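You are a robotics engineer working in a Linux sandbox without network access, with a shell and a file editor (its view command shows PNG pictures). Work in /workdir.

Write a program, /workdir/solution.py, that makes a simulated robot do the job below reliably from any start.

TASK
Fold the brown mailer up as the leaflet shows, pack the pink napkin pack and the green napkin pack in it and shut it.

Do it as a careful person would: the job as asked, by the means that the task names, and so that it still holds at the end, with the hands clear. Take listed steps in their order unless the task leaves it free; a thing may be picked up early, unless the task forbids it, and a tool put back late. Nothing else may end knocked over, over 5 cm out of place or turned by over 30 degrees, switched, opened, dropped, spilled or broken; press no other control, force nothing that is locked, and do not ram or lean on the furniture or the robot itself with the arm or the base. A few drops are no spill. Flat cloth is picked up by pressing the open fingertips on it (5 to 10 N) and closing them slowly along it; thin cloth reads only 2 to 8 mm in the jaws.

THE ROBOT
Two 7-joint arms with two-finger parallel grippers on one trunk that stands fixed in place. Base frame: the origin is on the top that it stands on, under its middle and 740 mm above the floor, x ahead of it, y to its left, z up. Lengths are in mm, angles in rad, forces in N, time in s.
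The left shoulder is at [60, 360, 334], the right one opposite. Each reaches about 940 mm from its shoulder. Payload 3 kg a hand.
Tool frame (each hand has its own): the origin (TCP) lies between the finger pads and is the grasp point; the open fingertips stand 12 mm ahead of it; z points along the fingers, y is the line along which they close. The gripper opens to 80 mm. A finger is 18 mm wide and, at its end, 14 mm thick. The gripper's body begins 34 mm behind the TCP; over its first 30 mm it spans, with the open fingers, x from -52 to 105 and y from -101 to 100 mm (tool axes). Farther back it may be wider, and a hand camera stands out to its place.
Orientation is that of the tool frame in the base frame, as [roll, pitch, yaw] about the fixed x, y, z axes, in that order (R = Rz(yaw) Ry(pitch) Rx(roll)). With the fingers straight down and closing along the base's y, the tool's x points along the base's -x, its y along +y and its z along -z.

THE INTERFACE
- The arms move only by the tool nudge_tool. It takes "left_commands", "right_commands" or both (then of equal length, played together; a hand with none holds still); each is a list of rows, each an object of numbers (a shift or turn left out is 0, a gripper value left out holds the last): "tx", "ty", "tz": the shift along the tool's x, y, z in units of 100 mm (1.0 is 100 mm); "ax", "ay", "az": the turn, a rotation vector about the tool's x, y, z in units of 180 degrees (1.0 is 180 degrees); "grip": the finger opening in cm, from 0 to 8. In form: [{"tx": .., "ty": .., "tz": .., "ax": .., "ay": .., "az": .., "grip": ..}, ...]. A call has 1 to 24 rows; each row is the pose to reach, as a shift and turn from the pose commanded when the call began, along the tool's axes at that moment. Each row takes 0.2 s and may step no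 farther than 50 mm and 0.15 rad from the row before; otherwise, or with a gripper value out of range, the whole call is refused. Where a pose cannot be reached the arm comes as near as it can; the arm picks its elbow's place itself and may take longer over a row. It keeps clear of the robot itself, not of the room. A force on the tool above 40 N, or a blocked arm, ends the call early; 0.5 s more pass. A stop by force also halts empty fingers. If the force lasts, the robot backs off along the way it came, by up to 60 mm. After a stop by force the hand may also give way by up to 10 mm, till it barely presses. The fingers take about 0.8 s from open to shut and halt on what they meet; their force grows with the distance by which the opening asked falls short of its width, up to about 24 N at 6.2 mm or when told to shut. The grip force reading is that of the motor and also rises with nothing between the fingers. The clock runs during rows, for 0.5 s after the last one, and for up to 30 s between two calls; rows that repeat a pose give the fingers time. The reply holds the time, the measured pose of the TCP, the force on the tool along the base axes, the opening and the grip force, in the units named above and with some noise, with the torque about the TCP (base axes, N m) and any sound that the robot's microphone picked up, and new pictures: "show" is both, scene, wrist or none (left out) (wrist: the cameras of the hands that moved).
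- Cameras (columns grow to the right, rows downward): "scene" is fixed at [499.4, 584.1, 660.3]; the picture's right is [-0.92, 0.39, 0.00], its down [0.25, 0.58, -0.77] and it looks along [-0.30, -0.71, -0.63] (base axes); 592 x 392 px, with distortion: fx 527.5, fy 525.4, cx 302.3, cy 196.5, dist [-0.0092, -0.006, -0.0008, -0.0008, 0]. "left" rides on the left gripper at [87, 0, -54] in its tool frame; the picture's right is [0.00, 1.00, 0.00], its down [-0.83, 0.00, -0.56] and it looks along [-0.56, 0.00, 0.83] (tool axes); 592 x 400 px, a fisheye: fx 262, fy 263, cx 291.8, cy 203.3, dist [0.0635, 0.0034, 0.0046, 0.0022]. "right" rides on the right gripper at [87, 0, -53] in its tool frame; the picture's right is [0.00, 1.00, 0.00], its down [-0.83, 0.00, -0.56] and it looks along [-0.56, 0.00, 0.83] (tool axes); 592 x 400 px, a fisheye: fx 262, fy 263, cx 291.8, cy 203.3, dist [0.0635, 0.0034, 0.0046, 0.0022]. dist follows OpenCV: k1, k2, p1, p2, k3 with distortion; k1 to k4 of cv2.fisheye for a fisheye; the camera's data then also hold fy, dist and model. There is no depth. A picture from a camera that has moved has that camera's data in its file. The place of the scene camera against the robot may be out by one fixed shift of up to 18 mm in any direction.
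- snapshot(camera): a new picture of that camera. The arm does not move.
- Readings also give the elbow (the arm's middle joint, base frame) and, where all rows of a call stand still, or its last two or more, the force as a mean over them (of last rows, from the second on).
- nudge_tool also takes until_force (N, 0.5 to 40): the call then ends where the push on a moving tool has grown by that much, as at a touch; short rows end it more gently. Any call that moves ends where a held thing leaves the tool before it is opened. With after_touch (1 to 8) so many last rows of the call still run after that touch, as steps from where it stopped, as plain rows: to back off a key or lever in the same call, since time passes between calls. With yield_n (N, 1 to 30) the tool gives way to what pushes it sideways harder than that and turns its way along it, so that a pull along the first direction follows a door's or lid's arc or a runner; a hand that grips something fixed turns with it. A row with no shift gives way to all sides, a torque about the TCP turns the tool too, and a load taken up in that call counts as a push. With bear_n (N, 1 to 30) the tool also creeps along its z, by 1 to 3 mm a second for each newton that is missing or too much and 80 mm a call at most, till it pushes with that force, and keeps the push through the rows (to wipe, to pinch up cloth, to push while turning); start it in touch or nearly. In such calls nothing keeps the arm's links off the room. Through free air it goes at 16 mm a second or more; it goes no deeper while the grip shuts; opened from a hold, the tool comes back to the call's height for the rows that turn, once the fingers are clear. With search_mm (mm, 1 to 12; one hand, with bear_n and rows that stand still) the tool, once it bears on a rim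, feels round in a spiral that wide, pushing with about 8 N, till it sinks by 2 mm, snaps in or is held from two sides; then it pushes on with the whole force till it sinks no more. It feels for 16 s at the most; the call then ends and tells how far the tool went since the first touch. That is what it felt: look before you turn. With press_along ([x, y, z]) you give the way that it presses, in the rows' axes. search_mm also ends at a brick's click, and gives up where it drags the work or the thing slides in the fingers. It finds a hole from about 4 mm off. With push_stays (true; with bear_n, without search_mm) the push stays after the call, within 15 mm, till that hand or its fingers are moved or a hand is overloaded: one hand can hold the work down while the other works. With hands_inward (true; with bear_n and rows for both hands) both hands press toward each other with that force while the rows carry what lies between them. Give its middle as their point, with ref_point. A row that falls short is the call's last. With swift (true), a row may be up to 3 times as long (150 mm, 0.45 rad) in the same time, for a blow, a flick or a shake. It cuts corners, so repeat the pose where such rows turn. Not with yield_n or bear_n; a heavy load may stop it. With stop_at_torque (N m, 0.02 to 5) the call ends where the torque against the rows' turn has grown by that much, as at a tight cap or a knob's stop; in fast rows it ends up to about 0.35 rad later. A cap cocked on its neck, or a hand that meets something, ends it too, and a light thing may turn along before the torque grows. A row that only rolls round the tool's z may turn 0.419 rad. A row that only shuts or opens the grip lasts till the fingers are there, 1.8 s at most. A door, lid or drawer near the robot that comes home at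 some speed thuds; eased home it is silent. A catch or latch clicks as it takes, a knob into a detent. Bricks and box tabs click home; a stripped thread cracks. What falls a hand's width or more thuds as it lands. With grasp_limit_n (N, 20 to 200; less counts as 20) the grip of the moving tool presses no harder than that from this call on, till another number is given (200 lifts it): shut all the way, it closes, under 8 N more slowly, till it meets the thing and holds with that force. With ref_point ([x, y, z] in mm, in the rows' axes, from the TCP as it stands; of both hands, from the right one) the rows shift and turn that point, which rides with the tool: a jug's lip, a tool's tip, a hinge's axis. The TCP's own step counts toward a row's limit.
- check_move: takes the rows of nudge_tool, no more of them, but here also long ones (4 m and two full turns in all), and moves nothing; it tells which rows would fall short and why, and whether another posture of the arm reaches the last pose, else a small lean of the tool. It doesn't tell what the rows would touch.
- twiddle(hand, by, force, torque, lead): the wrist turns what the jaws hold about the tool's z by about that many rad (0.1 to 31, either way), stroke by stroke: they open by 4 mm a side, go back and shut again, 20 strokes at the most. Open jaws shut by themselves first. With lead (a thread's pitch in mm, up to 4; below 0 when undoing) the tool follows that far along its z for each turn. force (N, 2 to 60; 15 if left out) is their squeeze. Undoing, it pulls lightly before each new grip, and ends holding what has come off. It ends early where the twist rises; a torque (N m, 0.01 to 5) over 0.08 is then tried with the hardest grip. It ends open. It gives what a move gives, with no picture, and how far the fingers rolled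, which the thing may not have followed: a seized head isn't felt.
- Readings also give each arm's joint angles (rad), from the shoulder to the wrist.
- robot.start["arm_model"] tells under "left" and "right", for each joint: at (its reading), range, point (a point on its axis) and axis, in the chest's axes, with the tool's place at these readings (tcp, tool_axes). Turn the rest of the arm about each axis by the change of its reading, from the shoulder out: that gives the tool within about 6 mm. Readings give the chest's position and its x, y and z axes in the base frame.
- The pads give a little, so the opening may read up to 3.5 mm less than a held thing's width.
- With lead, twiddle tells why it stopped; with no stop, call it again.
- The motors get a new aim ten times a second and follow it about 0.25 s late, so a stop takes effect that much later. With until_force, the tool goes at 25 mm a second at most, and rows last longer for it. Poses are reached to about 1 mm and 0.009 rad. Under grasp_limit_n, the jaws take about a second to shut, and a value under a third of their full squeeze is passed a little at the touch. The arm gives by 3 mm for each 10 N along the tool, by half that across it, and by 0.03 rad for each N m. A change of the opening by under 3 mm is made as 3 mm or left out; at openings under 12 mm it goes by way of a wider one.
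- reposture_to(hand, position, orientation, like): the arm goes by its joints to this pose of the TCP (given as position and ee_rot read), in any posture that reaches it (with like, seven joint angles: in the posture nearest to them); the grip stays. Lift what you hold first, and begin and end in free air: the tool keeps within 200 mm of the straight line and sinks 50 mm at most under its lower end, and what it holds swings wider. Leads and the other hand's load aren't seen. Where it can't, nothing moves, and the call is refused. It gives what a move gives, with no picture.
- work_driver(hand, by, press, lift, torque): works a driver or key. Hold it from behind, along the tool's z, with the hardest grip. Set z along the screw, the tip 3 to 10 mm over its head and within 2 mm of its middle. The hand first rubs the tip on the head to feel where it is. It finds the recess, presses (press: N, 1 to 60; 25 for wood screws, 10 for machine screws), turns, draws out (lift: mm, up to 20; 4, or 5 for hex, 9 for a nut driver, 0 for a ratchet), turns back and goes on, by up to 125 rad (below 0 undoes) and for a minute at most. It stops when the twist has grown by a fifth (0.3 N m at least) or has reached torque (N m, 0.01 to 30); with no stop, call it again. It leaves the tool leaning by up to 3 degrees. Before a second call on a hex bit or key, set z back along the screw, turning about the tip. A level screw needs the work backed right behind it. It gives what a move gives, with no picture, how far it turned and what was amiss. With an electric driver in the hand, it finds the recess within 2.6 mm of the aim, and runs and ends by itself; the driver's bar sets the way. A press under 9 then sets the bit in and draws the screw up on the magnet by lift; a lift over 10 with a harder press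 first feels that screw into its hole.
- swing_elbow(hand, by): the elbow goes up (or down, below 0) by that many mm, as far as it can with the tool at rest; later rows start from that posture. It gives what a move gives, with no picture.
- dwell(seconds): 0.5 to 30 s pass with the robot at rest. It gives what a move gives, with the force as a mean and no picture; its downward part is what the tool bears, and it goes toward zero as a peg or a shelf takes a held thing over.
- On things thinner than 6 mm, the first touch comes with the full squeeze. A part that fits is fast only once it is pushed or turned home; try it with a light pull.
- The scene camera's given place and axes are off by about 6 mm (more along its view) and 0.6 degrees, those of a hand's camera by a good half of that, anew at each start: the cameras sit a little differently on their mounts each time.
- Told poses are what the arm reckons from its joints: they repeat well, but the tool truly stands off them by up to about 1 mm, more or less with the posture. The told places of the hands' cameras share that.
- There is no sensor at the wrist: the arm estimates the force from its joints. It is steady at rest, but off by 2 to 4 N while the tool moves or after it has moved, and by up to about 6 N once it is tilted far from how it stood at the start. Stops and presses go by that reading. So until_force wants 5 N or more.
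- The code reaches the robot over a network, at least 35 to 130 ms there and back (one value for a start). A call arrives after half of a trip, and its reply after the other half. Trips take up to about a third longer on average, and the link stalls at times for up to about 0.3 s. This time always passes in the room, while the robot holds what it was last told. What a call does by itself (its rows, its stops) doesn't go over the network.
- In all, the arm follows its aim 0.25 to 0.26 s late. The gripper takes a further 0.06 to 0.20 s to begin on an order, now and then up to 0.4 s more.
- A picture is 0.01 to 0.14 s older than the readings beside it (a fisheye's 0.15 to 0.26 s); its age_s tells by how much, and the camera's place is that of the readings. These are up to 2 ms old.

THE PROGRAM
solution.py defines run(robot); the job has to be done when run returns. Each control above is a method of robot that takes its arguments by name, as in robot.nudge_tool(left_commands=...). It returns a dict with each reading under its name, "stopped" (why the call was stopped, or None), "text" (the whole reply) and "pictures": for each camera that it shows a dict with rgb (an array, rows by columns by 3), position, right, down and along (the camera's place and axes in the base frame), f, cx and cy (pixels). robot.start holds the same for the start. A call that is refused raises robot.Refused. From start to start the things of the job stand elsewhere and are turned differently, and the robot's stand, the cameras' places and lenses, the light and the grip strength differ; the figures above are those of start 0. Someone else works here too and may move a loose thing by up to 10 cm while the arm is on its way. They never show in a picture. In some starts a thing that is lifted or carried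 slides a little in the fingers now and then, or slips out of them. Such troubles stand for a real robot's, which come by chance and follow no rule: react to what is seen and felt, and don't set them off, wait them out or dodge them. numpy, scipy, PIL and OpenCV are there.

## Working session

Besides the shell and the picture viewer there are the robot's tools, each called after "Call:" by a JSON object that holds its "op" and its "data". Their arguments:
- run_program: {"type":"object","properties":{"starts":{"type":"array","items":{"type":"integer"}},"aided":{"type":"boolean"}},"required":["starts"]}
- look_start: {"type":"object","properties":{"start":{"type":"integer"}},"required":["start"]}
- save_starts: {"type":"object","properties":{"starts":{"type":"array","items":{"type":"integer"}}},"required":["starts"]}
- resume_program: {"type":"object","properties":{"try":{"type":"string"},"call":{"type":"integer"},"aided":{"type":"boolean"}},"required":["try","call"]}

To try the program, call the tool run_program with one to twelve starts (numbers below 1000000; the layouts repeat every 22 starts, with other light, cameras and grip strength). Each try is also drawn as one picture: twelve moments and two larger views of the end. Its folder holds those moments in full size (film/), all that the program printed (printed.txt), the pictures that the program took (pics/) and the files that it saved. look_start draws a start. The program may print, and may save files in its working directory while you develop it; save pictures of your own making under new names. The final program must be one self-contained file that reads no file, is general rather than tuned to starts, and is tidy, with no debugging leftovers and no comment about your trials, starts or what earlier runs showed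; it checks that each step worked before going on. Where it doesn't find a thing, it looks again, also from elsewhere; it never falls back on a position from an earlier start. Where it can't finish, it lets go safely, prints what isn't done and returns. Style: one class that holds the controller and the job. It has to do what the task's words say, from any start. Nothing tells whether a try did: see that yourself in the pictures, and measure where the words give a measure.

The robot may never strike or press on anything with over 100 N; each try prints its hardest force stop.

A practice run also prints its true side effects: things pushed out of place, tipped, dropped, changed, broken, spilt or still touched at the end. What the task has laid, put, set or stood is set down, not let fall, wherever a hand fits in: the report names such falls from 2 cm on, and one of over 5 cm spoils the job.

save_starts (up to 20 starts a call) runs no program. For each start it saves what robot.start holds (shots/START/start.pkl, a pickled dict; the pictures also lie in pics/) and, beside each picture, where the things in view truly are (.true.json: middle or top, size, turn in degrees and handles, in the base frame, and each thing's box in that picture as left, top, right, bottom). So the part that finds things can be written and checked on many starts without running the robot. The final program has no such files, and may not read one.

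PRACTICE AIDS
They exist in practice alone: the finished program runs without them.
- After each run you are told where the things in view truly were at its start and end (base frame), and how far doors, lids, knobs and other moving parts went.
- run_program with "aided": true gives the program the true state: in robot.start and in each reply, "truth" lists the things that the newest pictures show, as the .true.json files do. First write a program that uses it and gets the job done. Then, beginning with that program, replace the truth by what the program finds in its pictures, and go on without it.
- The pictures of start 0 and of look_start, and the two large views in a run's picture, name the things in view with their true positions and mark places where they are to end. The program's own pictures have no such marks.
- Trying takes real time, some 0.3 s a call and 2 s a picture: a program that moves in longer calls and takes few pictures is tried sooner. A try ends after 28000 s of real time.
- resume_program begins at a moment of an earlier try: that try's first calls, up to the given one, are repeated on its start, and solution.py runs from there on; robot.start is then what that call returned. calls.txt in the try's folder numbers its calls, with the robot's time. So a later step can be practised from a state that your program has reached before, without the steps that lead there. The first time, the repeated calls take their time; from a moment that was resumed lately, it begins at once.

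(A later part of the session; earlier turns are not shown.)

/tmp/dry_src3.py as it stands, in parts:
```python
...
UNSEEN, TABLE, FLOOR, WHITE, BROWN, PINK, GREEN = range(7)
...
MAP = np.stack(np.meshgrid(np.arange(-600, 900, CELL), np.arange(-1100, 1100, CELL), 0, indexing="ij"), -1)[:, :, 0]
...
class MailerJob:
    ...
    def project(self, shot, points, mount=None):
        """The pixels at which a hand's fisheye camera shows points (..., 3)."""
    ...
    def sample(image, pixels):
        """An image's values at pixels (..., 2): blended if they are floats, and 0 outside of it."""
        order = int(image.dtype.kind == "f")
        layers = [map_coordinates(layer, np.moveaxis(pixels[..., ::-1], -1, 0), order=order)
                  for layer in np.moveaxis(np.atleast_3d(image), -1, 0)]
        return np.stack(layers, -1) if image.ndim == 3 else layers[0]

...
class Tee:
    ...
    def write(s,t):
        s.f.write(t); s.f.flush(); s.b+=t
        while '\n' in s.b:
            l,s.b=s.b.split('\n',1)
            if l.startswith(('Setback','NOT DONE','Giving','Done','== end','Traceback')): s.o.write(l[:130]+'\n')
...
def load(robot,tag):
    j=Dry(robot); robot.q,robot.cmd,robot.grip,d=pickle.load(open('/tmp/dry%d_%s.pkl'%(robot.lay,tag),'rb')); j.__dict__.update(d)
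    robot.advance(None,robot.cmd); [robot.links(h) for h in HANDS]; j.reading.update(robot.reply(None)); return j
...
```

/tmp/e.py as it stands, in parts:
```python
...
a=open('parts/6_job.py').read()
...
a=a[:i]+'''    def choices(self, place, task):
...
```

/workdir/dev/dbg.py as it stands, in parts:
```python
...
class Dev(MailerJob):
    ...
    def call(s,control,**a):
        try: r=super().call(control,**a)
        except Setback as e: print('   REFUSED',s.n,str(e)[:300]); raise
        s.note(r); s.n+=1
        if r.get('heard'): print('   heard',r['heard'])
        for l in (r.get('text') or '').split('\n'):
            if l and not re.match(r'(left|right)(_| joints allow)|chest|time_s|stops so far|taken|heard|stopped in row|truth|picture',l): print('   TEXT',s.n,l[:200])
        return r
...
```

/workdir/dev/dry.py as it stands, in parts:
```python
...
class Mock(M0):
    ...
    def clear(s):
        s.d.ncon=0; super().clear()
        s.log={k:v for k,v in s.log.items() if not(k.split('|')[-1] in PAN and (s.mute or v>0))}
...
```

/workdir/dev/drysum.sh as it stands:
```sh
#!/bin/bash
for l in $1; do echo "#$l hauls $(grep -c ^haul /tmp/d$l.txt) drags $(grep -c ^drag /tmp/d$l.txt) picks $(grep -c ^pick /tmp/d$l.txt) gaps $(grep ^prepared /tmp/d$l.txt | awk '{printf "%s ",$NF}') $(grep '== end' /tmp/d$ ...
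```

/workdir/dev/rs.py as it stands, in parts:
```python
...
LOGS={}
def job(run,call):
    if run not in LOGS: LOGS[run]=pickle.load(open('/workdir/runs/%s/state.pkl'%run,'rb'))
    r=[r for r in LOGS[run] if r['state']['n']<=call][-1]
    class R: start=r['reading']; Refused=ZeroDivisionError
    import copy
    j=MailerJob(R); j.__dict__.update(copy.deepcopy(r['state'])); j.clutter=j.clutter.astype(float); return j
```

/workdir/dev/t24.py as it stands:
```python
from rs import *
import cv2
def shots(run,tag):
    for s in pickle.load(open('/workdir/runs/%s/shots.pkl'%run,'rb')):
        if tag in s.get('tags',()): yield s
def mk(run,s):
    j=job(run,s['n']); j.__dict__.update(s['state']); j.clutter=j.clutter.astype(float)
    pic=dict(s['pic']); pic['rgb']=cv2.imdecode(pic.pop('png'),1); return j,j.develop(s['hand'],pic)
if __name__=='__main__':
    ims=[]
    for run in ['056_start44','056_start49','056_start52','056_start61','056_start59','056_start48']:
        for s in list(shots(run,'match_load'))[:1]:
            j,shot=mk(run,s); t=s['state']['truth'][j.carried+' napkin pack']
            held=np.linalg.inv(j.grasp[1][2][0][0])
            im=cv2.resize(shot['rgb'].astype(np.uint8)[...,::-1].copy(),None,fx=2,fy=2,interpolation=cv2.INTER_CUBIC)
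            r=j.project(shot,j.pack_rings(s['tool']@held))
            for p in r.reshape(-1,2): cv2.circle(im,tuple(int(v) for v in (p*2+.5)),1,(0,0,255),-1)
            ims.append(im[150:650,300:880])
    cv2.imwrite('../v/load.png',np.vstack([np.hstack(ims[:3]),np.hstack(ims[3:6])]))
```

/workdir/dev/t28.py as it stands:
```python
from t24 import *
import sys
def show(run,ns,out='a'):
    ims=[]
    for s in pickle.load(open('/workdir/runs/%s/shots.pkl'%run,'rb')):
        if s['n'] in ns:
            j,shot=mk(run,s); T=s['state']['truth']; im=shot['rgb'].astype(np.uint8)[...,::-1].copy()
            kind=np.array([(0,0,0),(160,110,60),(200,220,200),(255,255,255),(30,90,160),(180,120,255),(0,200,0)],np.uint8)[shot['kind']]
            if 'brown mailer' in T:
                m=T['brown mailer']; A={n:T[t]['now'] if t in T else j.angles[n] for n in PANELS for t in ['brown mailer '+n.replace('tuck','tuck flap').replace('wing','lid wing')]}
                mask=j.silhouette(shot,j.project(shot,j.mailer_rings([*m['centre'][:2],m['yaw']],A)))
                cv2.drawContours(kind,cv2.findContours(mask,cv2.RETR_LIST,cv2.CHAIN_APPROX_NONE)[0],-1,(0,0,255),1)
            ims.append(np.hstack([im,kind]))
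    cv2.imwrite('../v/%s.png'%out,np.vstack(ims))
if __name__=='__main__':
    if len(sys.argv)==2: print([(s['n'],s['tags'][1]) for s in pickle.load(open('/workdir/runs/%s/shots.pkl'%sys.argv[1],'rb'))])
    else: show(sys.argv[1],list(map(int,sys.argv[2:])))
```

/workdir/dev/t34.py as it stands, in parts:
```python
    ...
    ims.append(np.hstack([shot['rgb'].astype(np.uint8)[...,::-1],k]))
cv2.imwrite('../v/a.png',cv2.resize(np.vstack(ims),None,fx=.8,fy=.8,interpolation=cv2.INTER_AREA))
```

```bash
cd /workdir/dev; ./drysum.sh "19 20 8 16 3 12 14 10 9 21" 3 2>/dev/null; for s in 25 38 42 64; do echo "--- $s"; sed -n '/== folding the lid/,$p' ../runs/066_start$s/log.txt | grep "==\|prepared\|haul\|alone\|Setback\|find" | cut -c1-170 | head -24; done
```

```text
#19 hauls 15 drags 10 picks 4 gaps 10 23 20 20 21 25 27 29 28 20 24 30 27 22 26   call 777 t1681 cpu320
Setback (raising the front wall): the mailer does not look as it should.
      !! {'left_l5_2|right_l2_0': 0.0}
      !! {'right q4': 3.03}
#20 hauls 14 drags 8 picks 4 gaps 25 32 28 20 25 19 22 31 21 24 32 30 32 27 14   call 704 t1514 cpu256
      !! {'left q4': 3.03}
      !! {'left_l2_0|right_l5_2': 3.0, 'left_l2_0|right_l6_0': 0.0}
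      !! {'left_l2_0|right_l6_0': 0.0}
#8 hauls 16 drags 2 picks 4 gaps 17 16 20 20 23 24 26 5 22 9 28 31 27 18 27   call 673 t1486 cpu513
      !! {'left q4': 3.02}
      !! {'right_l6_0|tuck flap': -4.0}
      !! {'right_l5_2|tuck flap': -1.0}
#16 hauls 15 drags 2 picks 4 gaps 8 19 20 20 23 24 27 10 20 14 24 31 27 27 23   call 680 t1494 cpu553
      !! {'right_l6_0|tuck flap': -5.0}
Setback (folding the lid's wings): there is no place where the arms can do the next step.
      !! {'left q4': 3.02}
#3 hauls 19 drags 2 picks 4 gaps 22 18 20 20 23 24 28 13 23 12 21 23 18 27 19   call 740 t1635 cpu340
      !! {'right_l6_0|tuck flap': 0.0}
      !! {'right q5': 2.86}
      !! {'right_l6_0|tuck flap': -1.0}
#12 hauls 16 drags 2 picks 4 gaps 28 19 20 20 16 20 20 9 21 13 28 31 27 18 27   call 691 t1493 cpu524
      !! {'right_l6_0|tuck flap': -4.0}
      !! {'right_l5_2|tuck flap': -1.0}
#14 hauls 11 drags 2 picks 4 gaps 31 21 20 20 22 25 29 25 23 27 30 15 11 23 19   call 637 t1432 cpu139
      !! {'right q4': 3.04}
      !! {'left_l5_1|post2': 4.0, 'left_l5_2|post2': -7.0}
      !! {'left_l5_2|post2': -5.0}
#10 hauls 13 drags 2 picks 4 gaps 32 26 17 20 23 23 31 24 21 20 27 24 25 27 21   call 644 t1444 cpu171
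      !! {'left_l6_0|tuck flap': -9.0}
      !! {'left q4': 3.02}
      !! {'right_l5_2|post2': -7.0}
#9 hauls 17 drags 2 picks 4 gaps 10 26 18 17 22 21 26 22 9 25 16 24 26 18 27 19   call 730 t1638 cpu237
      !! {'left_l6_0|tuck flap': -1.0}
      !! {'right_l5_2|post2': -3.0}
Setback (rolling the side walls): the holding arm is in the way.
#21 hauls 13 drags 2 picks 3 gaps 32 25 21 20 24 22 31 23 30 23 31 22 27 24 24   call 628 t1391 cpu137
      !! {'right_l6_0|tuck flap': -10.0}
--- 25
== folding the lid's wings: call 677 t1526 cpu286
haul left [203.5 -17.2 144.8] [209.2  -8.6 152.3] [215.    0.  159.8]
685 haul M-0-21+15  |l F-1,-0,0 w2.6
690 find[0.0] [215.1  -2.5 159.6] err [-0.3 -1.7  0.4] fw=90-6 lwt=87+3 liw=93-3 
prepared right side left [215.1  -2.5 159.6] hold [1] way [0] cpu8 gap 27
716 find[0.0] [213.5  -4.6 159.1] err [ 0.1 -1.7 -0.1] fw=90-5 liw=93-3 
no haul to [200.    0.   24.1]
no haul to [200.   20.    9.1]
no haul to [215.  -40.   24.1]
no haul to [215.   40.   24.1]
no haul to [215.    0.  324.1]
no haul to [215.   20.  -20.9]
haul left [213.5  -4.6 159.1] [221.8  -2.3 159.1] [230.    0.  159.1]
haul left [230.    0.  159.1] [265.  110.  256.6] [200.   40.  354.1]
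724 haul M-15-10-0  |l F0,0,0 w2.6
735 haul M+42-27-165  |l F-1,1,2 w2.6
741 find[0.0] [200.2  42.5  -6.3] err [ 0.1 -2.5  0.3] fw=90-5 lwt=87+3 liw=93-3 
prepared left side right [200.2  42.5  -6.3] hold [2] way [0] cpu233 gap 19
773 find[0.0] [199.1  45.1  -6.5] err [ 1.2 -2.   0.5] fw=90-6 lwt=86+3 liw=93-3 
== creasing the tuck: call 773 t1763 cpu529
prepared left side right [199.1  45.1  -6.5] hold [2] way [1] cpu1 gap 12
810 find[0.017, 0.017] [198.7  47.3  -7.5] err [ 1.5 -1.1  0.5] lwt=86+3 liw=93-3 
== folding the tuck: call 810 t1842 cpu546
  alone fold_tuck left  [1.07, -0.72, -0.0, 2.93, -0.01, 0.93, -2.2] gap 8 {'tuck': 100}
--- 38
== folding the lid's wings: call 676 t1488 cpu222
haul left [198.2 -15.2 137.3] [206.6  -7.6 144.8] [215.    0.  152.3]
683 haul M-1-23+15  |l F2,-1,-0 w2.8
688 find[0.0] [212.7  -2.  152.4] err [-0.2 -2.3  0.6] fw=90-5 rwt=87+3 
prepared right side left [212.7  -2.  152.4] hold [1] way [0] cpu9 gap 27
716 find[0.0] [210.4  -4.5 151.9] err [-0.3 -3.   0.1] fw=90-5 rwt=87+3 riw=93-3 
no haul to [215.    0.   16.9]
haul left [210.4  -4.5 151.9] [225.2  -2.2 129.4] [140.    0.  106.9]
haul right [140.    0.  106.9] [177.5 -10.   69.4] [215.  -20.   31.9]
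725 haul M+64+29-45  |l F2,-3,4 w2.8
742 haul M-41-67-75  |r F1,1,0 w2.4
751 find[0.0] [215.8 -17.5  31.6] err [-1.2 -2.2  0.4] fw=90-6 rwt=87+3 riw=93-3 
prepared left side right [215.8 -17.5  31.6] hold [1] way [0] cpu64 gap 27
777 find[0.0] [213.5 -15.2  31.8] err [-1.1 -2.6  0.2] fw=90-7 rwt=86+3 riw=93-3 
== creasing the tuck: call 777 t1718 cpu297
haul right [213.5 -15.2  31.8] [199.3  -7.6  54.3] [185.    0.   76.8]
haul left [185.    0.   76.8] [200.  -10.   84.3] [215.  -20.   91.8]
786 haul M-15+27+45  |r F2,-2,-2 w2.4
800 haul M-13-34+15  |l F3,-0,0 w2.8
806 find[0.0] [212.8 -20.1  91.7] err [ 0.1 -2.2  0.3] fw=90-6 rwt=86+3 riw=93-3 
prepared right side left [212.8 -20.1  91.7] hold [0] way [1] cpu29 gap 23
836 find[0.0] [209.9 -21.2  90.9] err [ 1.2 -2.1  0.1] fw=90-3 low=90+3 rwt=86+3 riw=93-3 
== folding the tuck: call 836 t1860 cpu327
  alone fold_tuck left  [2.4, -0.72, -1.07, 2.61, -0.73, 1.06, -2.83] gap 30 {'tuck': 100}
--- 42
== folding the lid's wings: call 951 t2062 cpu246
haul right [ 361.5  218.1 -101.4] [ 348.3  239.1 -101.4] [ 335.   260.  -101.4]
960 haul M-37-34+0  |r F0,1,1 w2.8
966 find[0.0] [ 335.5  259.8 -102. ] err [-1.1 -0.7  1. ] ld=-0+3 low=90+4 row=90+4 
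prepared left side left [ 335.5  259.8 -102. ] hold [1] way [0] cpu8 gap 24
992 find[0.0] [ 336.   259.3 -102.8] err [-1.7 -0.4  0.8] ld=-1+4 low=90+4 row=90+4 
haul right [ 336.   259.3 -102.8] [328.  279.6 -42.8] [320.  300.   17.2]
1000 haul M-35-25+120  |r F0,1,4 w2.8
1005 find[0.0] [318.1 299.3  16.9] err [ 0.8 -0.5  0.1] ld=-1+3 
prepared left side right [318.1 299.3  16.9] hold [0] way [0] cpu12 gap 23
1030 find[0.0] [318.2 300.5  16.9] err [-0.   0.5  0.1] ld=-1+3 
== creasing the tuck: call 1030 t2251 cpu269
prepared left side right [318.2 300.5  16.9] hold [1] way [1] cpu1 gap 25
1064 find[0.0] [317.8 300.9  16.5] err [ 1.2 -0.3  0.5] t=22+4 
== folding the tuck: call 1064 t2320 cpu271
  alone fold_tuck right  [0.63, 1.03, 1.1, 1.15, -0.88, 1.43, -1.83] gap 15 {'tuck': 100}
1093 find[0.0] [313.  313.5  14.7] err [1.1 0.3 0.3] ld=2+6 t=63-7 
== shutting the lid: call 1093 t2378 cpu272
  alone shut_lid right  [0.72, 1.06, 1.05, 1.04, -0.86, 1.44, -1.83] gap 3 {'lid': 90, 'tuck': 90}
Setback (shutting the lid): the right hand fell short of its aim.
1119 find[0.009] [311.8 317.8  15.3] err [ 1.2 -0.1  0.7] t=63+34 low=90+3 rbe=90-3 BAD
Setback (shutting the lid): no arm reaches the place.
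1129 find[0.009] [311.9 317.8  15.3] err [ 1.1 -0.1  0.7] t=63+34 low=90+3 rbe=90-4 BAD
Setback (shutting the lid): no arm reaches the place.
--- 64
== folding the lid's wings: call 720 t1498 cpu183
haul right [376.1 281.2 -86.4] [370.5 300.6 -86.4] [365.  320.  -86.4]
727 haul M-40-10+0  |r F1,0,2 w2.7
734 find[0.0] [365.1 320.  -86.9] err [-1.1 -1.1  0.9] fw=90-3 low=90+3 row=90+4 
prepared left side left [365.1 320.  -86.9] hold [1] way [1] cpu10 gap 21
758 find[0.0] [366.7 320.2 -88. ] err [ 0.1 -0.7  1. ] low=90+4 row=90+4 
haul right [366.7 320.2 -88. ] [350.9 320.1 -35.5] [335. 320.  17.]
768 haul M-1-32+105  |r F0,-0,0 w2.7
774 find[0.0] [333.5 320.9  16.9] err [ 1.1 -1.3  0.1] fw=90-5 rfe=90-5 
prepared left side right [333.5 320.9  16.9] hold [1] way [0] cpu11 gap 27
799 find[0.0] [333.7 322.7  16.6] err [ 1.1 -1.1  0.4] fw=90-5 rfe=90-5 
haul right [333.7 322.7  16.6] [341.8 321.4 -35.9] [350.  320.  -88.4]
808 haul M+14-9-105  |r F0,-1,1 w2.7
813 find[0.0] [350.4 318.8 -89.3] err [-0.3 -0.4  1.3] low=90+5 rfe=90-4 
prepared left side left [350.4 318.8 -89.3] hold [1] way [0] cpu9 gap 31
839 find[0.0] [350.6 318.4 -90.1] err [0.4 0.4 1.1] low=90+4 rfe=90-3 
== creasing the tuck: call 839 t1757 cpu217
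haul right [350.6 318.4 -90.1] [380.3 339.2 -90.1] [410.  360.  -90.1]
847 haul M-41+58+0  |r F0,0,1 w2.7
854 find[0.0] [409.9 359.1 -91.1] err [0.1 0.1 1.1] low=90+4 rfe=90-4 row=90+3 
prepared left side left [409.9 359.1 -91.1] hold [1] way [1] cpu14 gap 19
882 find[0.0] [411.  358.8 -91.8] err [ 0.8 -0.   0.8] t=22+3 lfe=90-3 low=90+5 rfe=90-4 
== folding the tuck: call 882 t1860 cpu233
Setback (folding the tuck): no arm reaches the place.
```

```bash
cd /workdir/dev; for s in 38 25 30 36; do echo "--- $s"; sed -n '/== folding the tuck/,$p' ../runs/066_start$s/log.txt | cut -c1-150 | head -22; done; grep -h "alone shut_lid\|alone fold_tuck" ../runs/066_start*/log.txt ../runs/063_start*/log.txt | awk '{print $2,$3,$(NF-5),$(NF-4),$(NF-3),$(NF-2)}' | tr '\n' ';'
```

```text
--- 38
== folding the tuck: call 836 t1860 cpu327
  alone fold_tuck left  [2.4, -0.72, -1.07, 2.61, -0.73, 1.06, -2.83] gap 30 {'tuck': 100}
  840 glance [2.1 0.  0.6] [0.011, 0.003] true [2.1 1.2 0.1]
841 fold_tuck M+1-2+0  |l F1,-2,-1 w79.8
842 fold_tuck M+1-1+0 tilt1 t=69 |l F3,-1,6 w79.8
843 fold_tuck M+1+13+1 ld=7 t=110 |l F3,-0,2 w79.8
845 away M+2+14+1 ld=2 t=63 |l F1,-1,-2 w79.8
852 find[0.0] [194.1 -21.6  91.4] err [ 2.5 -2.   0.6] bw=90-3 ld=2+6 t=63+8 low=90+4 lw=84+3 rwt=86+3 riw=93-3 BAD
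== shutting the lid: call 852 t1894 cpu328
  alone shut_lid right  [1.6, -0.51, -0.3, 2.81, -0.2, 0.84, -0.12] gap 15 {'lid': 90, 'tuck': 90}
  860 glance [5.4 0.5 0.7] [0.032, 0.031] true [1.9 2.6 0.6]
861 shut_lid M+3+0+1 t=83 |r F0,-1,3 w70.3
862 mount M+2+21-0 tilt29 ld=58 t=64 lwt=92 liw=87 lw=88 |r F-2,-1,5 w26.2 e2
864 ride M-1+33+1 ld=76 t=62 |r F1,1,2 w35.3
865 shut_lid M+0+24-0 fw=91 ld=87 t=44 |r F-6,-2,16 w70.7 e4
867 away M+0+21+1 ld=53 t=50 |r F1,-2,-1 w70.7
874 find[0.0] [171.7 -23.5  91.8] err [ 1.4 -1.4  0.2] bw=91+3 ld=53-4 t=50+4 low=90+3 lwt=92-3 liw=87+3 rwt=86+3 riw=93-3 
Setback (shutting the lid): no arm reaches the place.
   posture right off 0.28 False
886 find[0.0] [171.3 -23.5  91.7] err [ 1.4 -1.8  0.3] bw=91+3 ld=53-4 t=50+4 low=90+3 lwt=92-3 liw=87+3 rwt=86+3 riw=93-3 
Setback (shutting the lid): no arm reaches the place.
897 find[0.0] [171.2 -23.5  91.7] err [ 1.4 -1.8  0.3] bw=91+3 ld=53-4 t=50+4 low=90+3 lwt=92-3 liw=87+3 rwt=86+3 riw=93-3 
--- 25
== folding the tuck: call 810 t1842 cpu546
  alone fold_tuck left  [1.07, -0.72, -0.0, 2.93, -0.01, 0.93, -2.2] gap 8 {'tuck': 100}
  818 glance [-0.1  0.3  0.8] [0.002, 0.001] true [ 1.3 -1.3  0.5]
819 fold_tuck M+1-1+1  |l F1,0,-0 w79.9
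820 fold_tuck M+1+1+1 ld=5 t=63 |l F2,-3,6 w79.9 e2
821 fold_tuck M+0+10-0 ld=6 t=110 |l F2,-0,4 w79.9
823 away M-1+12-0 ld=2 t=63 |l F1,-0,0 w79.9
840 find[0.012, 0.012] [198.3  60.6  -8.9] err [ 0.9 -1.5  0.9] low=90+3 lwt=86+3 liw=93-3 
== shutting the lid: call 840 t1916 cpu564
Setback (shutting the lid): no arm reaches the place.
851 find[0.012] [197.8  61.1  -8.7] err [ 1.5 -1.9  0.7] low=90+4 lwt=86+3 liw=93-3 
Setback (shutting the lid): no arm reaches the place.
862 find[0.011] [198.   60.9  -8.6] err [ 1.2 -1.7  0.6] low=90+4 lwt=86+3 liw=93-3 
Setback (shutting the lid): no arm reaches the place.
873 find[0.011] [197.8  61.1  -8.7] err [ 1.5 -1.9  0.7] low=90+4 lwt=86+3 liw=93-3 
Setback (shutting the lid): no arm reaches the place.
884 find[0.011] [197.7  60.9  -8.7] err [ 1.5 -1.7  0.7] low=90+4 lwt=86+3 liw=93-3 
Giving up: shutting the lid did not work. Not done: shutting the lid.
== end: call 887 t2010 cpu567
--- 30
== folding the tuck: call 960 t2143 cpu496
  alone fold_tuck left  [2.39, -0.76, -1.08, 2.63, -0.76, 1.09, -2.94] gap 31 {'tuck': 100}
  964 glance [ 1.3 -1.5  0.4] [0.006, 0.006] true [1.2 0.5 1.3]
965 fold_tuck M+1-1+1  |l F1,-0,2 w79.9
966 fold_tuck M+0+3+1 ld=5 t=64 |l F1,-2,6 w79.9 e2
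967 fold_tuck M+1+11+2 ld=6 t=109 |l F4,-0,3 w79.9
969 away M+1+12+2 ld=2 t=63 |l F1,-1,1 w79.9
976 find[0.0] [200.9 -17.8  85. ] err [ 0.9 -1.   1. ] fw=90-3 ld=2+4 lbe=90-3 low=90+4 lwt=86+3 liw=93-3 
== shutting the lid: call 976 t2177 cpu497
  alone shut_lid right  [1.61, -0.49, -0.3, 2.77, -0.19, 0.85, -0.01] gap 15 {'lid': 90, 'tuck': 90}
  984 glance [ 0.2 -3.   0.2] [0.012, 0.015] true [1.1 0.8 1. ]
985 shut_lid M+1+1+1 t=76 |r F0,-1,1 w69.8
986 mount M-0+10+1 ld=13 t=121 |r F-1,-1,4 w27.4 e2
988 ride M-1+18-0 ld=75 t=101 lw=89 |r F2,-1,-0 w34.6
989 shut_lid M-1+16-0 ld=89 t=90 |r F1,-2,1 w69.8
991 away M-1+16-0  |r F1,-1,-3 w69.8
998 find[0.0] [182.8 -18.9  84.5] err [ 2.1 -2.   0.5] bw=91+3 lbe=90-5 low=90+4 lwt=86+3 liw=93-3 
Done: the mailer is folded, packed and shut.
   posture right off 0.30 False
== end: call 1002 t2238 cpu498
--- 36
== folding the tuck: call 849 t1762 cpu164
  alone fold_tuck right  [0.89, -0.37, 0.01, 2.67, 0.0, 0.84, -3.21] gap 33 {'tuck': 100}
  852 glance [3.1 0.3 0.3] [0.007, 0.0] true [ 1.7 -0.2  0.6]
853 fold_tuck M-1+1+1  |r F1,-0,1 w79.8
854 fold_tuck M-1+2+1 ld=5 t=62 |r F-1,-1,5 w79.8 e3
855 fold_tuck M-0+8+1 t=112 |r F-1,-2,2 w79.8
857 away M-0+8+1 ld=2 t=64 |r F0,-0,-2 w79.8
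865 find[0.0] [ 266.1  -25.4 -124.2] err [-0.   1.1  0.2] lbe=90+3 low=90+4 row=90+4 rw=89-19 BAD
== shutting the lid: call 865 t1800 cpu165
  alone shut_lid right  [0.18, -0.44, 0.69, 2.65, 0.36, 0.87, -3.54] gap 32 {'lid': 90, 'tuck': 90}
  869 glance [ 3.   0.3 -0. ] [0.007, 0.0] true [ 0.9 -0.6  0.2]
870 shut_lid M-0+1+0 t=72 |r F1,-1,1 w69.8
871 mount M-1+2+0 ld=8 t=128 rwt=89 |r F2,-0,5 w26.8
873 ride M-0+12+0 bw=91 ld=73 t=113 |r F0,-1,3 w33.5
874 shut_lid M-0+8+0 ld=90 t=90 lw=89 |r F0,-1,4 w70.3
876 away M-0+8+0  |r F-0,-0,-1 w70.4
887 find[0.0] [ 271.5  -28.6 -124.7] err [0.3 2.  0.7] ld=90-4 lbe=90+3 low=90+4 row=90+3 rw=89-19 BAD
Done: the mailer is folded, packed and shut.
== end: call 891 t1860 cpu166
fold_tuck left 0.93, -2.2] gap 8;fold_tuck left 1.09, -2.94] gap 31;shut_lid right gap 15 {'lid': 90,;fold_tuck right 0.84, -3.08] gap 33;shut_lid right gap 32 {'lid': 90,;fold_tuck right 0.84, -3.05] gap 33;shut_lid right gap 32 {'lid': 90,;fold_tuck right 0.92, -2.66] gap 19;shut_lid right gap 3 {'lid': 90,;fold_tuck right 0.84, -3.21] gap 33;shut_lid right gap 32 {'lid': 90,;fold_tuck left 1.06, -2.83] gap 30;shut_lid right gap 15 {'lid': 90,;fold_tuck right 1.43, -1.83] gap 15;shut_lid right gap 3 {'lid': 90,;fold_tuck right 0.83, -3.21] gap 33;shut_lid right gap 32 {'lid': 90,;
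```

```bash
cd /workdir/dev; for s in 41 63; do echo "--- $s"; sed -n '/== raising the front/,$p' ../runs/066_start$s/log.txt | grep -v "drag M\|move M\|glance\|rise M\|^[0-9]* down\|alone drag" | cut -c1-175 | head -70; done
```

```text
--- 41
== raising the front wall: call 60 t101 cpu10
drag [ 15.  196.1 -96.4] [ 410.  -420.   -81.4]
   TEXT 61 head pan, tilt: [0.794, 1.094]
   TEXT 62 head pan, tilt: [0.794, 1.094]
   TEXT 63 head pan, tilt: [0.794, 1.094]
   TEXT 64 head pan, tilt: [0.794, 1.094]
   TEXT 65 head pan, tilt: [0.794, 1.094]
   posture right off 0.33 False
   TEXT 66 head pan, tilt: [0.794, 1.094]
   TEXT 67 head pan, tilt: [0.794, 1.094]
   TEXT 68 head pan, tilt: [0.794, 1.094]
   TEXT 69 head pan, tilt: [0.794, 1.094]
   TEXT 70 head pan, tilt: [0.794, 1.094]
   TEXT 72 head pan, tilt: [0.794, 1.094]
   TEXT 73 head pan, tilt: [0.794, 1.094]
   TEXT 74 head pan, tilt: [0.794, 1.094]
   TEXT 75 head pan, tilt: [0.794, 1.094]
   TEXT 76 head pan, tilt: [0.794, 1.094]
Setback (raising the front wall): the mailer does not look as it should.
   TEXT 77 head pan, tilt: [0.794, 1.094]
77 free M+58+11-2  |r F1,-3,0 w80.0
   TEXT 78 head pan, tilt: [0.794, 1.094]
   TEXT 79 head pan, tilt: [0.794, 1.094]
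79 free M+58+11-2  |r F1,-2,-1 w80.0
   TEXT 80 head pan, tilt: [0.794, 1.094]
   TEXT 81 head pan, tilt: [0.794, 1.094]
   TEXT 82 head pan, tilt: [0.794, 1.094]
   TEXT 83 head pan, tilt: [0.794, 1.094]
   TEXT 84 head pan, tilt: [0.794, 1.094]
   TEXT 85 head pan, tilt: [0.794, 1.094]
   TEXT 86 head pan, tilt: [0.794, 1.094]
   TEXT 87 head pan, tilt: [0.794, 1.094]
   TEXT 88 head pan, tilt: [0.794, 1.094]
   TEXT 89 head pan, tilt: [0.794, 1.094]
   TEXT 90 head pan, tilt: [0.794, 1.094]
   TEXT 92 head pan, tilt: [0.794, 1.094]
   TEXT 93 head pan, tilt: [0.794, 1.094]
94 find[0.013, 0.01] [ 54.   53.6 -88.7] err [-1.3  2.1  0.7]  
drag [ 54.   53.6 -88.7] [ 410.  -400.   -73.7]
   TEXT 95 head pan, tilt: [0.794, 1.094]
   TEXT 96 head pan, tilt: [0.794, 1.094]
   TEXT 97 head pan, tilt: [0.794, 1.094]
   TEXT 99 head pan, tilt: [0.794, 1.094]
   TEXT 100 head pan, tilt: [0.794, 1.094]
   TEXT 101 head pan, tilt: [0.794, 1.094]
   TEXT 102 head pan, tilt: [0.794, 1.094]
   TEXT 103 head pan, tilt: [0.794, 1.094]
   TEXT 104 head pan, tilt: [0.794, 1.094]
   TEXT 105 head pan, tilt: [0.794, 1.094]
   TEXT 106 head pan, tilt: [0.794, 1.094]
   TEXT 107 head pan, tilt: [0.794, 1.094]
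   TEXT 108 head pan, tilt: [0.794, 1.094]
   TEXT 109 head pan, tilt: [0.794, 1.094]
   TEXT 110 head pan, tilt: [0.794, 1.094]
   TEXT 111 head pan, tilt: [0.794, 1.094]
   TEXT 112 head pan, tilt: [0.794, 1.094]
   TEXT 113 head pan, tilt: [0.794, 1.094]
   TEXT 114 head pan, tilt: [0.794, 1.094]
115 find[0.008] [  65.3 -115.7  -70.1] err [2.7 0.8 0.1]  
drag [  65.3 -115.7  -70.1] [ 395.  -400.   -70.1]
   TEXT 116 head pan, tilt: [0.794, 1.094]
   TEXT 117 head pan, tilt: [0.794, 1.094]
   TEXT 118 head pan, tilt: [0.794, 1.094]
   TEXT 119 head pan, tilt: [0.794, 1.094]
   TEXT 120 head pan, tilt: [0.794, 1.094]
   TEXT 121 head pan, tilt: [0.794, 1.094]
   TEXT 122 head pan, tilt: [0.794, 1.094]
   posture left off 0.17 False
   TEXT 123 head pan, tilt: [0.794, 1.094]
   TEXT 124 head pan, tilt: [0.794, 1.094]
--- 63
== raising the front wall: call 92 t169 cpu27
drag [ 14.8 196.1 -96.1] [ 410.  -420.   -81.1]
   posture right off 0.33 False
Setback (raising the front wall): the mailer does not look as it should.
109 free M+71+11-1  |r F2,0,1 w80.0
111 free M+71+11-1  |r F1,1,0 w80.0
123 find[0.006] [ 57.4  43.2 -86.6] err [ 1.2 -0.5 -0.4]  
drag [ 57.4  43.2 -86.6] [ 395.  -400.   -71.6]
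143 find[0.003] [  69.5 -129.6  -68.3] err [-1.1 -1.1  0.3]  
drag [  69.5 -129.6  -68.3] [ 395.  -400.   -68.3]
169 find[0.0] [  75.5 -270.1  -72.5] err [-0.5 -1.4  0.5]  
drag [  75.5 -270.1  -72.5] [ 395.  -400.   -72.5]
195 find[0.0] [ 179.3 -344.6  -76.9] err [-2.3  1.3 -0.1]  
drag [ 179.3 -344.6  -76.9] [ 395.  -420.   -76.9]
209 find[0.001] [ 302.7 -373.7  -82. ] err [-0.7  0.4  0. ]  
drag [ 302.7 -373.7  -82. ] [ 410. -420.  -82.]
222 find[0.001] [ 420.2 -416.4  -86.6] err [-1.5 -1.2 -0.4]  
drag [ 420.2 -416.4  -86.6] [ 440.  -420.   -86.6]
232 find[0.001] [ 455.6 -422.9  -86.3] err [-0.9 -0.5  0.3]  
drag [ 455.6 -422.9  -86.3] [ 440.  -420.   -86.3]
   posture right off 0.23 False
245 find[0.001] [ 427.  -417.6  -86.9] err [-0.7 -1.  -0.1]  
prepared right side right [ 427.  -417.6  -86.9] hold [1] way [2] cpu41 gap 10
256 take_hold M-1-1-0  |l F0,1,0 w79.7 e2
257 close M-1-1-0  |l F0,0,1 w79.7
258 leg M-1+0-0  |l F-3,-2,11 w80.0 e7
259 bear_down M+0-0-0  |l F-3,-1,16 w80.0 e10
260 bear_down M+0-0-0  |l F-7,-3,22 w80.0 e13
263 fold M+0-0-0  |r F1,1,0 w54.1
264 fold M+2+7+2 fw=112 |r F1,-2,3 w54.1 e2
265 fold M+2+7+2 fw=132 |r F2,-1,4 w53.8 e2
267 away M+2+7+2 fw=75 |r F1,1,-0 w54.1
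271 leave_hold M-0+4+2  |l F1,0,-0 w79.7
272 leave_hold M-0+4+2  |l F0,-0,1 w79.7
281 find[0.0] [ 432.5 -417.9  -84.9] err [-1.  -1.4 -0.1]  
== raising the back wall: call 281 t579 cpu100
haul right [ 432.5 -417.9  -84.9] [ 443.7 -388.9 -107.4] [ 455.  -360.  -129.9]
haul right [ 455.  -360.  -129.9] [ 440.  -360.  -167.4] [ 425.  -360.  -204.9]
288 take_hold M-1-1-0  |r F1,1,0 w72.0
289 close M-1+1-0 fw=90 |r F1,0,1 w2.6
290 grip M-1+1-0  |r F1,0,1 w2.6
291 haul M-57+29-45  |r F2,1,2 w2.6
292 leave_hold M-1+0-0 fw=75 |r F0,3,1 w71.7
293 leave_hold M-1+0-0  |r F1,1,-0 w71.7
298 take_hold M-1+0-0  |r F0,1,0 w71.7
299 close M-1+0-0 fw=90 |r F-0,2,0 w2.6
300 grip M-1+0-0  |r F-1,2,1 w2.6
302 haul M+19-21-75  |r F-1,1,2 w2.6
303 leave_hold M-2+0-0 fw=75 |r F-2,1,-0 w71.7
304 leave_hold M-2+0-0  |r F-1,1,0 w71.7
307 find[0.0] [ 427.2 -362.   155. ] err [ 0.6 -0.9  0. ]  
prepared right side left [ 427.2 -362.   155. ] hold [0] way [1] cpu45 gap 23
317 take_hold M+1-1+0  |l F-1,-0,2 w79.7
318 close M+1-1+0  |l F-0,-0,0 w79.7
319 leg M+0+0+0  |l F2,-5,14 w79.7 e7
320 bear_down M+0+0+0  |l F5,-5,20 w79.7 e10
322 fold M+0+0+0  |r F-2,2,1 w53.8
Setback (raising the back wall): the right hand was stopped in row 5 (right hand): the force on the tool passed its limit at 40 N (the readings are from after the stop); the c
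323 free M+0+0+0  |r F-1,1,1 w77.4
326 leave_hold M+0+0+0  |l F0,-0,0 w79.7
327 leave_hold M+0+0+0  |l F0,-0,-0 w79.7
336 find[0.0] [ 427.8 -363.4  155. ] err [ 1.3 -1.   0. ]  
haul right [ 427.8 -363.4  155. ] [ 418.9 -341.7  155. ] [ 410. -320.  155.]
340 take_hold M+1-1+0  |r F-1,1,1 w71.7
341 close M-0+0+0 fw=90 |r F-1,-1,2 w2.6
342 grip M-0+0+0  |r F-1,-1,2 w2.6
343 haul M+35-32+0  |r F-2,0,0 w2.6
344 leave_hold M-0+1+0 fw=75 |r F-1,1,0 w71.7
345 leave_hold M-0+1+0  |r F-1,0,-1 w71.7
349 find[0.0] [ 410.5 -322.   154.9] err [ 0.9 -0.7  0.1]  
```

```bash
cd /workdir/dev; sed -i 's/|truth|picture/|truth|picture|head pan/' dbg.py; sed -n '/== raising the front/,$p' ../runs/066_start41/log.txt | grep "find\|^drag\|Setback\|prepared" | cut -c1-150 | tail -14; echo; sed -n '/^349 find/,$p' ../runs/066_start63/log.txt | grep "find\|^haul\|Setback\|prepared\|fold\|free" | cut -c1-150 | head -40; grep table ../runs/066_start{41,63,42,64}/log.txt; python3 t28.py 066_start41 2>&1 | tail -22
```

```text
drag [ 170.6 -332.9  -80.9] [ 410.  -420.   -80.9]
182 find[0.001] [ 282.6 -363.8  -84.3] err [1.3 1.3 0.3]  
drag [ 282.6 -363.8  -84.3] [ 425.  -420.   -84.3]
195 find[0.001] [ 385.4 -375.9  -97.8] err [ 0.9  1.7 -0.2]  
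Setback (raising the front wall): there is no place where the arms can do the next step.
201 find[0.001] [ 385.7 -375.3  -97.9] err [ 1.5  1.5 -0.1]  
Setback (raising the front wall): there is no place where the arms can do the next step.
207 find[0.001] [ 385.5 -375.5  -97.9] err [ 1.3  1.7 -0.1]  
Setback (raising the front wall): there is no place where the arms can do the next step.
213 find[0.001] [ 385.7 -375.4  -97.9] err [ 1.4  1.5 -0.1]  
Setback (raising the front wall): there is no place where the arms can do the next step.
219 find[0.001] [ 385.8 -375.2  -97.8] err [ 1.6  1.4 -0.2]  
Setback (raising the front wall): there is no place where the arms can do the next step.
225 find[0.001] [ 385.9 -375.6  -97.9] err [ 1.3  1.3 -0.1]  

349 find[0.0] [ 410.5 -322.   154.9] err [ 0.9 -0.7  0.1]  
prepared right side left [ 410.5 -322.   154.9] hold [0] way [1] cpu16 gap 23
365 fold M+1-1+0  |r F-3,2,2 w53.8
Setback (raising the back wall): the right hand was stopped in row 5 (right hand): the force on the tool passed its limit at 55 N (the readings are fr
366 free M+1-1+0  |r F-2,2,0 w77.4
382 find[0.0] [ 410.2 -321.1  154.8] err [ 0.2 -0.   0.2]  
haul right [ 410.2 -321.1  154.8] [ 432.6 -330.6  162.3] [ 455.  -340.   169.8]
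399 find[0.0] [ 455.8 -341.6  169.7] err [ 0.9 -0.4  0.3]  
prepared right side left [ 455.8 -341.6  169.7] hold [0] way [0] cpu15 gap 23
415 fold M+1-0+0  |r F0,2,6 w53.1
Setback (raising the back wall): the right hand was stopped in row 6 (right hand): the force on the tool passed its limit at 49 N (the readings are fr
416 free M+1-0+0  |r F-1,2,2 w77.1 e2
430 find[0.0] [ 456.3 -342.2  169.6] err [ 1.5 -1.   0.4]  
haul right [ 456.3 -342.2  169.6] [ 470.7 -351.1  162.1] [ 485.  -360.   154.6]
442 find[0.0] [ 484.9 -360.8  154.5] err [ 1.1 -0.4  0.5]  
prepared right side left [ 484.9 -360.8  154.5] hold [0] way [0] cpu20 gap 23
457 fold M+0-1+1  |r F-2,1,5 w53.8
Setback (raising the back wall): the right hand was stopped in row 5 (right hand): the force on the tool passed its limit at 40 N (the readings are fr
458 free M+0-1+1  |r F-2,2,0 w77.4
472 find[0.0] [ 485.5 -361.5  154.5] err [ 1.1 -1.1  0.5]  
haul right [ 485.5 -361.5  154.5] [ 492.8 -350.7  169.5] [ 500.  -340.   184.5]
484 find[0.0] [ 498.7 -341.8 -175.5] err [ 0.6 -0.8  0.5]  
prepared right side left [ 498.7 -341.8 -175.5] hold [0] way [1] cpu21 gap 23
500 fold M+1-1+1  |r F-0,2,2 w53.8
Setback (raising the back wall): the right hand was stopped in row 6 (right hand): the force on the tool passed its limit at 45 N (the readings are fr
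501 free M+1-1+1  |r F-1,2,-0 w77.4 e2
516 find[0.0] [ 498.5 -342.4 -175.5] err [ 0.4 -1.5  0.5]  
Giving up: raising the back wall did not work. Not done: raising the back wall, folding the ears, rolling the side walls, packing the pink pack, packi
../runs/066_start41/log.txt:table [[-1.0, 0.0, 98.0], [0.0, -1.0, 450.0], [1.0, 0.0, 644.0], [0.0, 1.0, 846.0]]
../runs/066_start63/log.txt:table [[-1.0, 0.0, 96.0], [0.0, -1.0, 446.0], [1.0, 0.0, 650.0], [0.0, 1.0, 846.0]]
../runs/066_start42/log.txt:table [[0.0, 1.0, 444.0], [-1.0, 0.0, 98.0], [0.0, -1.0, 846.0], [1.0, 0.0, 642.0]]
../runs/066_start64/log.txt:table [[-1.0, 0.004, 97.662], [-0.004, -1.0, 844.181], [1.0, -0.004, 645.142], [0.004, 1.0, 444.798]]
[(8, 'tour'), (12, 'tour'), (15, 'tour'), (19, 'tour'), (25, 'tour'), (29, 'tour'), (32, 'tour'), (35, 'tour'), (45, 'park'), (60, 'until'), (71, 'drag'), (91, 'find_mailer'), (94, 'find_mailer'), (98, 'drag'), (115, 'find_mailer'), (126, 'drag'), (142, 'find_mailer'), (152, 'drag'), (168, 'find_mailer'), (173, 'drag'), (182, 'find_mailer'), (186, 'drag'), (195, 'find_mailer'), (201, 'find_mailer'), (207, 'find_mailer'), (213, 'find_mailer'), (219, 'find_mailer'), (225, 'find_mailer')]
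```

View /workdir/runs/066_start63/film.png

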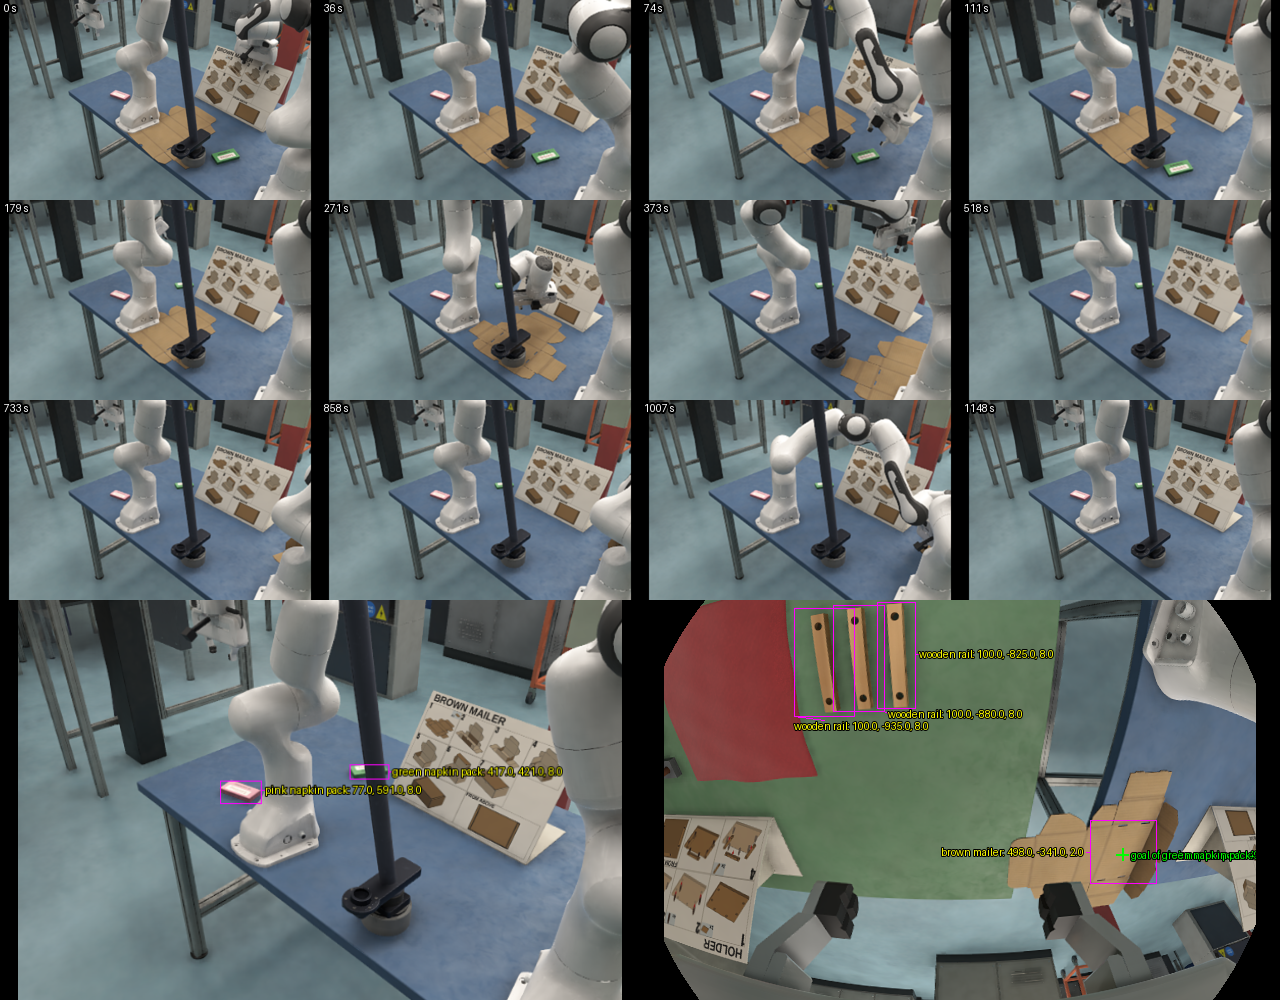

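```bash
cd /workdir/dev; cat rs.py t28.py; ls ../runs | grep "^06[1-6]" | tr '\n' ' '
```

```text
# real state: job(run, call) gives a MailerJob as it stood then
import sys,glob,pickle,numpy as np,time
src=''.join(open(f).read() for f in sorted(glob.glob('/workdir/dev/parts/*.py'))); open('/tmp/rs_src.py','w').write(src); exec(compile(src,'/tmp/rs_src.py','exec'),globals())
np.set_printoptions(precision=1,suppress=True,linewidth=200)
LOGS={}
def job(run,call):
    if run not in LOGS: LOGS[run]=pickle.load(open('/workdir/runs/%s/state.pkl'%run,'rb'))
    r=[r for r in LOGS[run] if r['state']['n']<=call][-1]
    class R: start=r['reading']; Refused=ZeroDivisionError
    import copy
    j=MailerJob(R); j.__dict__.update(copy.deepcopy(r['state'])); j.clutter=j.clutter.astype(float); return j
from t24 import *
import sys
def show(run,ns,out='a'):
    ims=[]
    for s in pickle.load(open('/workdir/runs/%s/shots.pkl'%run,'rb')):
        if s['n'] in ns:
            j,shot=mk(run,s); T=s['state']['truth']; im=shot['rgb'].astype(np.uint8)[...,::-1].copy()
            kind=np.array([(0,0,0),(160,110,60),(200,220,200),(255,255,255),(30,90,160),(180,120,255),(0,200,0)],np.uint8)[shot['kind']]
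            if 'brown mailer' in T:
                m=T['brown mailer']; A={n:T[t]['now'] if t in T else j.angles[n] for n in PANELS for t in ['brown mailer '+n.replace('tuck','tuck flap').replace('wing','lid wing')]}
                mask=j.silhouette(shot,j.project(shot,j.mailer_rings([*m['centre'][:2],m['yaw']],A)))
                cv2.drawContours(kind,cv2.findContours(mask,cv2.RETR_LIST,cv2.CHAIN_APPROX_NONE)[0],-1,(0,0,255),1)
            ims.append(np.hstack([im,kind]))
    cv2.imwrite('../v/%s.png'%out,np.vstack(ims))
if __name__=='__main__':
    if len(sys.argv)==2: print([(s['n'],s['tags'][1]) for s in pickle.load(open('/workdir/runs/%s/shots.pkl'%sys.argv[1],'rb'))])
    else: show(sys.argv[1],list(map(int,sys.argv[2:])))
061_start46 061_start50 061_start53 061_start54 061_start56 061_start57 061_start58 061_start60 061_start62 061_start65 061_start67 061_start77 062_start53 063_start66 063_start68 063_start69 063_start70 063_start71 063_start73 063_start74 063_start75 063_start78 063_start79 063_start82 063_start83 064_start19 064_start20 064_start3 065_start20 066_start25 066_start30 066_start31 066_start32 066_start34 066_start36 066_start38 066_start41 066_start42 066_start43 066_start63 066_start64 
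```

```bash
cd /workdir/dev; cat t24.py | head -20; cat > t50.py <<'P'
from t24 import *
import sys
runs={}
for d in sorted(glob.glob('/workdir/runs/06[1346]_start*')):
    r=d.split('/')[-1]; runs[int(r.split('start')[1])%22]=r
ims=[]; keep={}
for lay in sorted(runs):
    r=runs[lay]; S=[s for s in pickle.load(open('/workdir/runs/%s/shots.pkl'%r,'rb')) if 'tour' in s['tags']][:8]
    j=job(r,S[-1]['n']+1)
    shots=[mk(r,s)[1] for s in S]
    V=np.array([j.sample(sh['kind'],j.project(sh,MAP)) for sh in shots]); keep[lay]=(V,j.table)
    cnt=np.array([(V==k).sum(0) for k in range(7)]); cnt[0]=0; k=cnt.argmax(0); k[cnt[FLOOR]>0]=FLOOR
    im=np.array([(0,0,0),(160,110,60),(200,220,200),(255,255,255),(30,90,160),(180,120,255),(0,200,0)],np.uint8)[k][::-4,::-4].copy()
    cv2.putText(im,str(lay),(3,16),0,.6,(0,0,255),2); ims.append(im); LOGS.clear()
while len(ims)%5: ims.append(ims[0]*0)
cv2.imwrite('../v/a.png',np.vstack([np.hstack(ims[i:i+5]) for i in range(0,len(ims),5)]))
import zlib; open('/tmp/maps.pkl','wb').write(zlib.compress(pickle.dumps(keep),1))
P
time python3 t50.py
```

```text
from rs import *
import cv2
def shots(run,tag):
    for s in pickle.load(open('/workdir/runs/%s/shots.pkl'%run,'rb')):
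        if tag in s.get('tags',()): yield s
def mk(run,s):
    j=job(run,s['n']); j.__dict__.update(s['state']); j.clutter=j.clutter.astype(float)
    pic=dict(s['pic']); pic['rgb']=cv2.imdecode(pic.pop('png'),1); return j,j.develop(s['hand'],pic)
if __name__=='__main__':
    ims=[]
    for run in ['056_start44','056_start49','056_start52','056_start61','056_start59','056_start48']:
        for s in list(shots(run,'match_load'))[:1]:
            j,shot=mk(run,s); t=s['state']['truth'][j.carried+' napkin pack']
            held=np.linalg.inv(j.grasp[1][2][0][0])
            im=cv2.resize(shot['rgb'].astype(np.uint8)[...,::-1].copy(),None,fx=2,fy=2,interpolation=cv2.INTER_CUBIC)
            r=j.project(shot,j.pack_rings(s['tool']@held))
            for p in r.reshape(-1,2): cv2.circle(im,tuple(int(v) for v in (p*2+.5)),1,(0,0,255),-1)
            ims.append(im[150:650,300:880])
    cv2.imwrite('../v/load.png',np.vstack([np.hstack(ims[:3]),np.hstack(ims[3:6])]))
real	0m21.192s
user	0m19.101s
sys	0m2.189s
```

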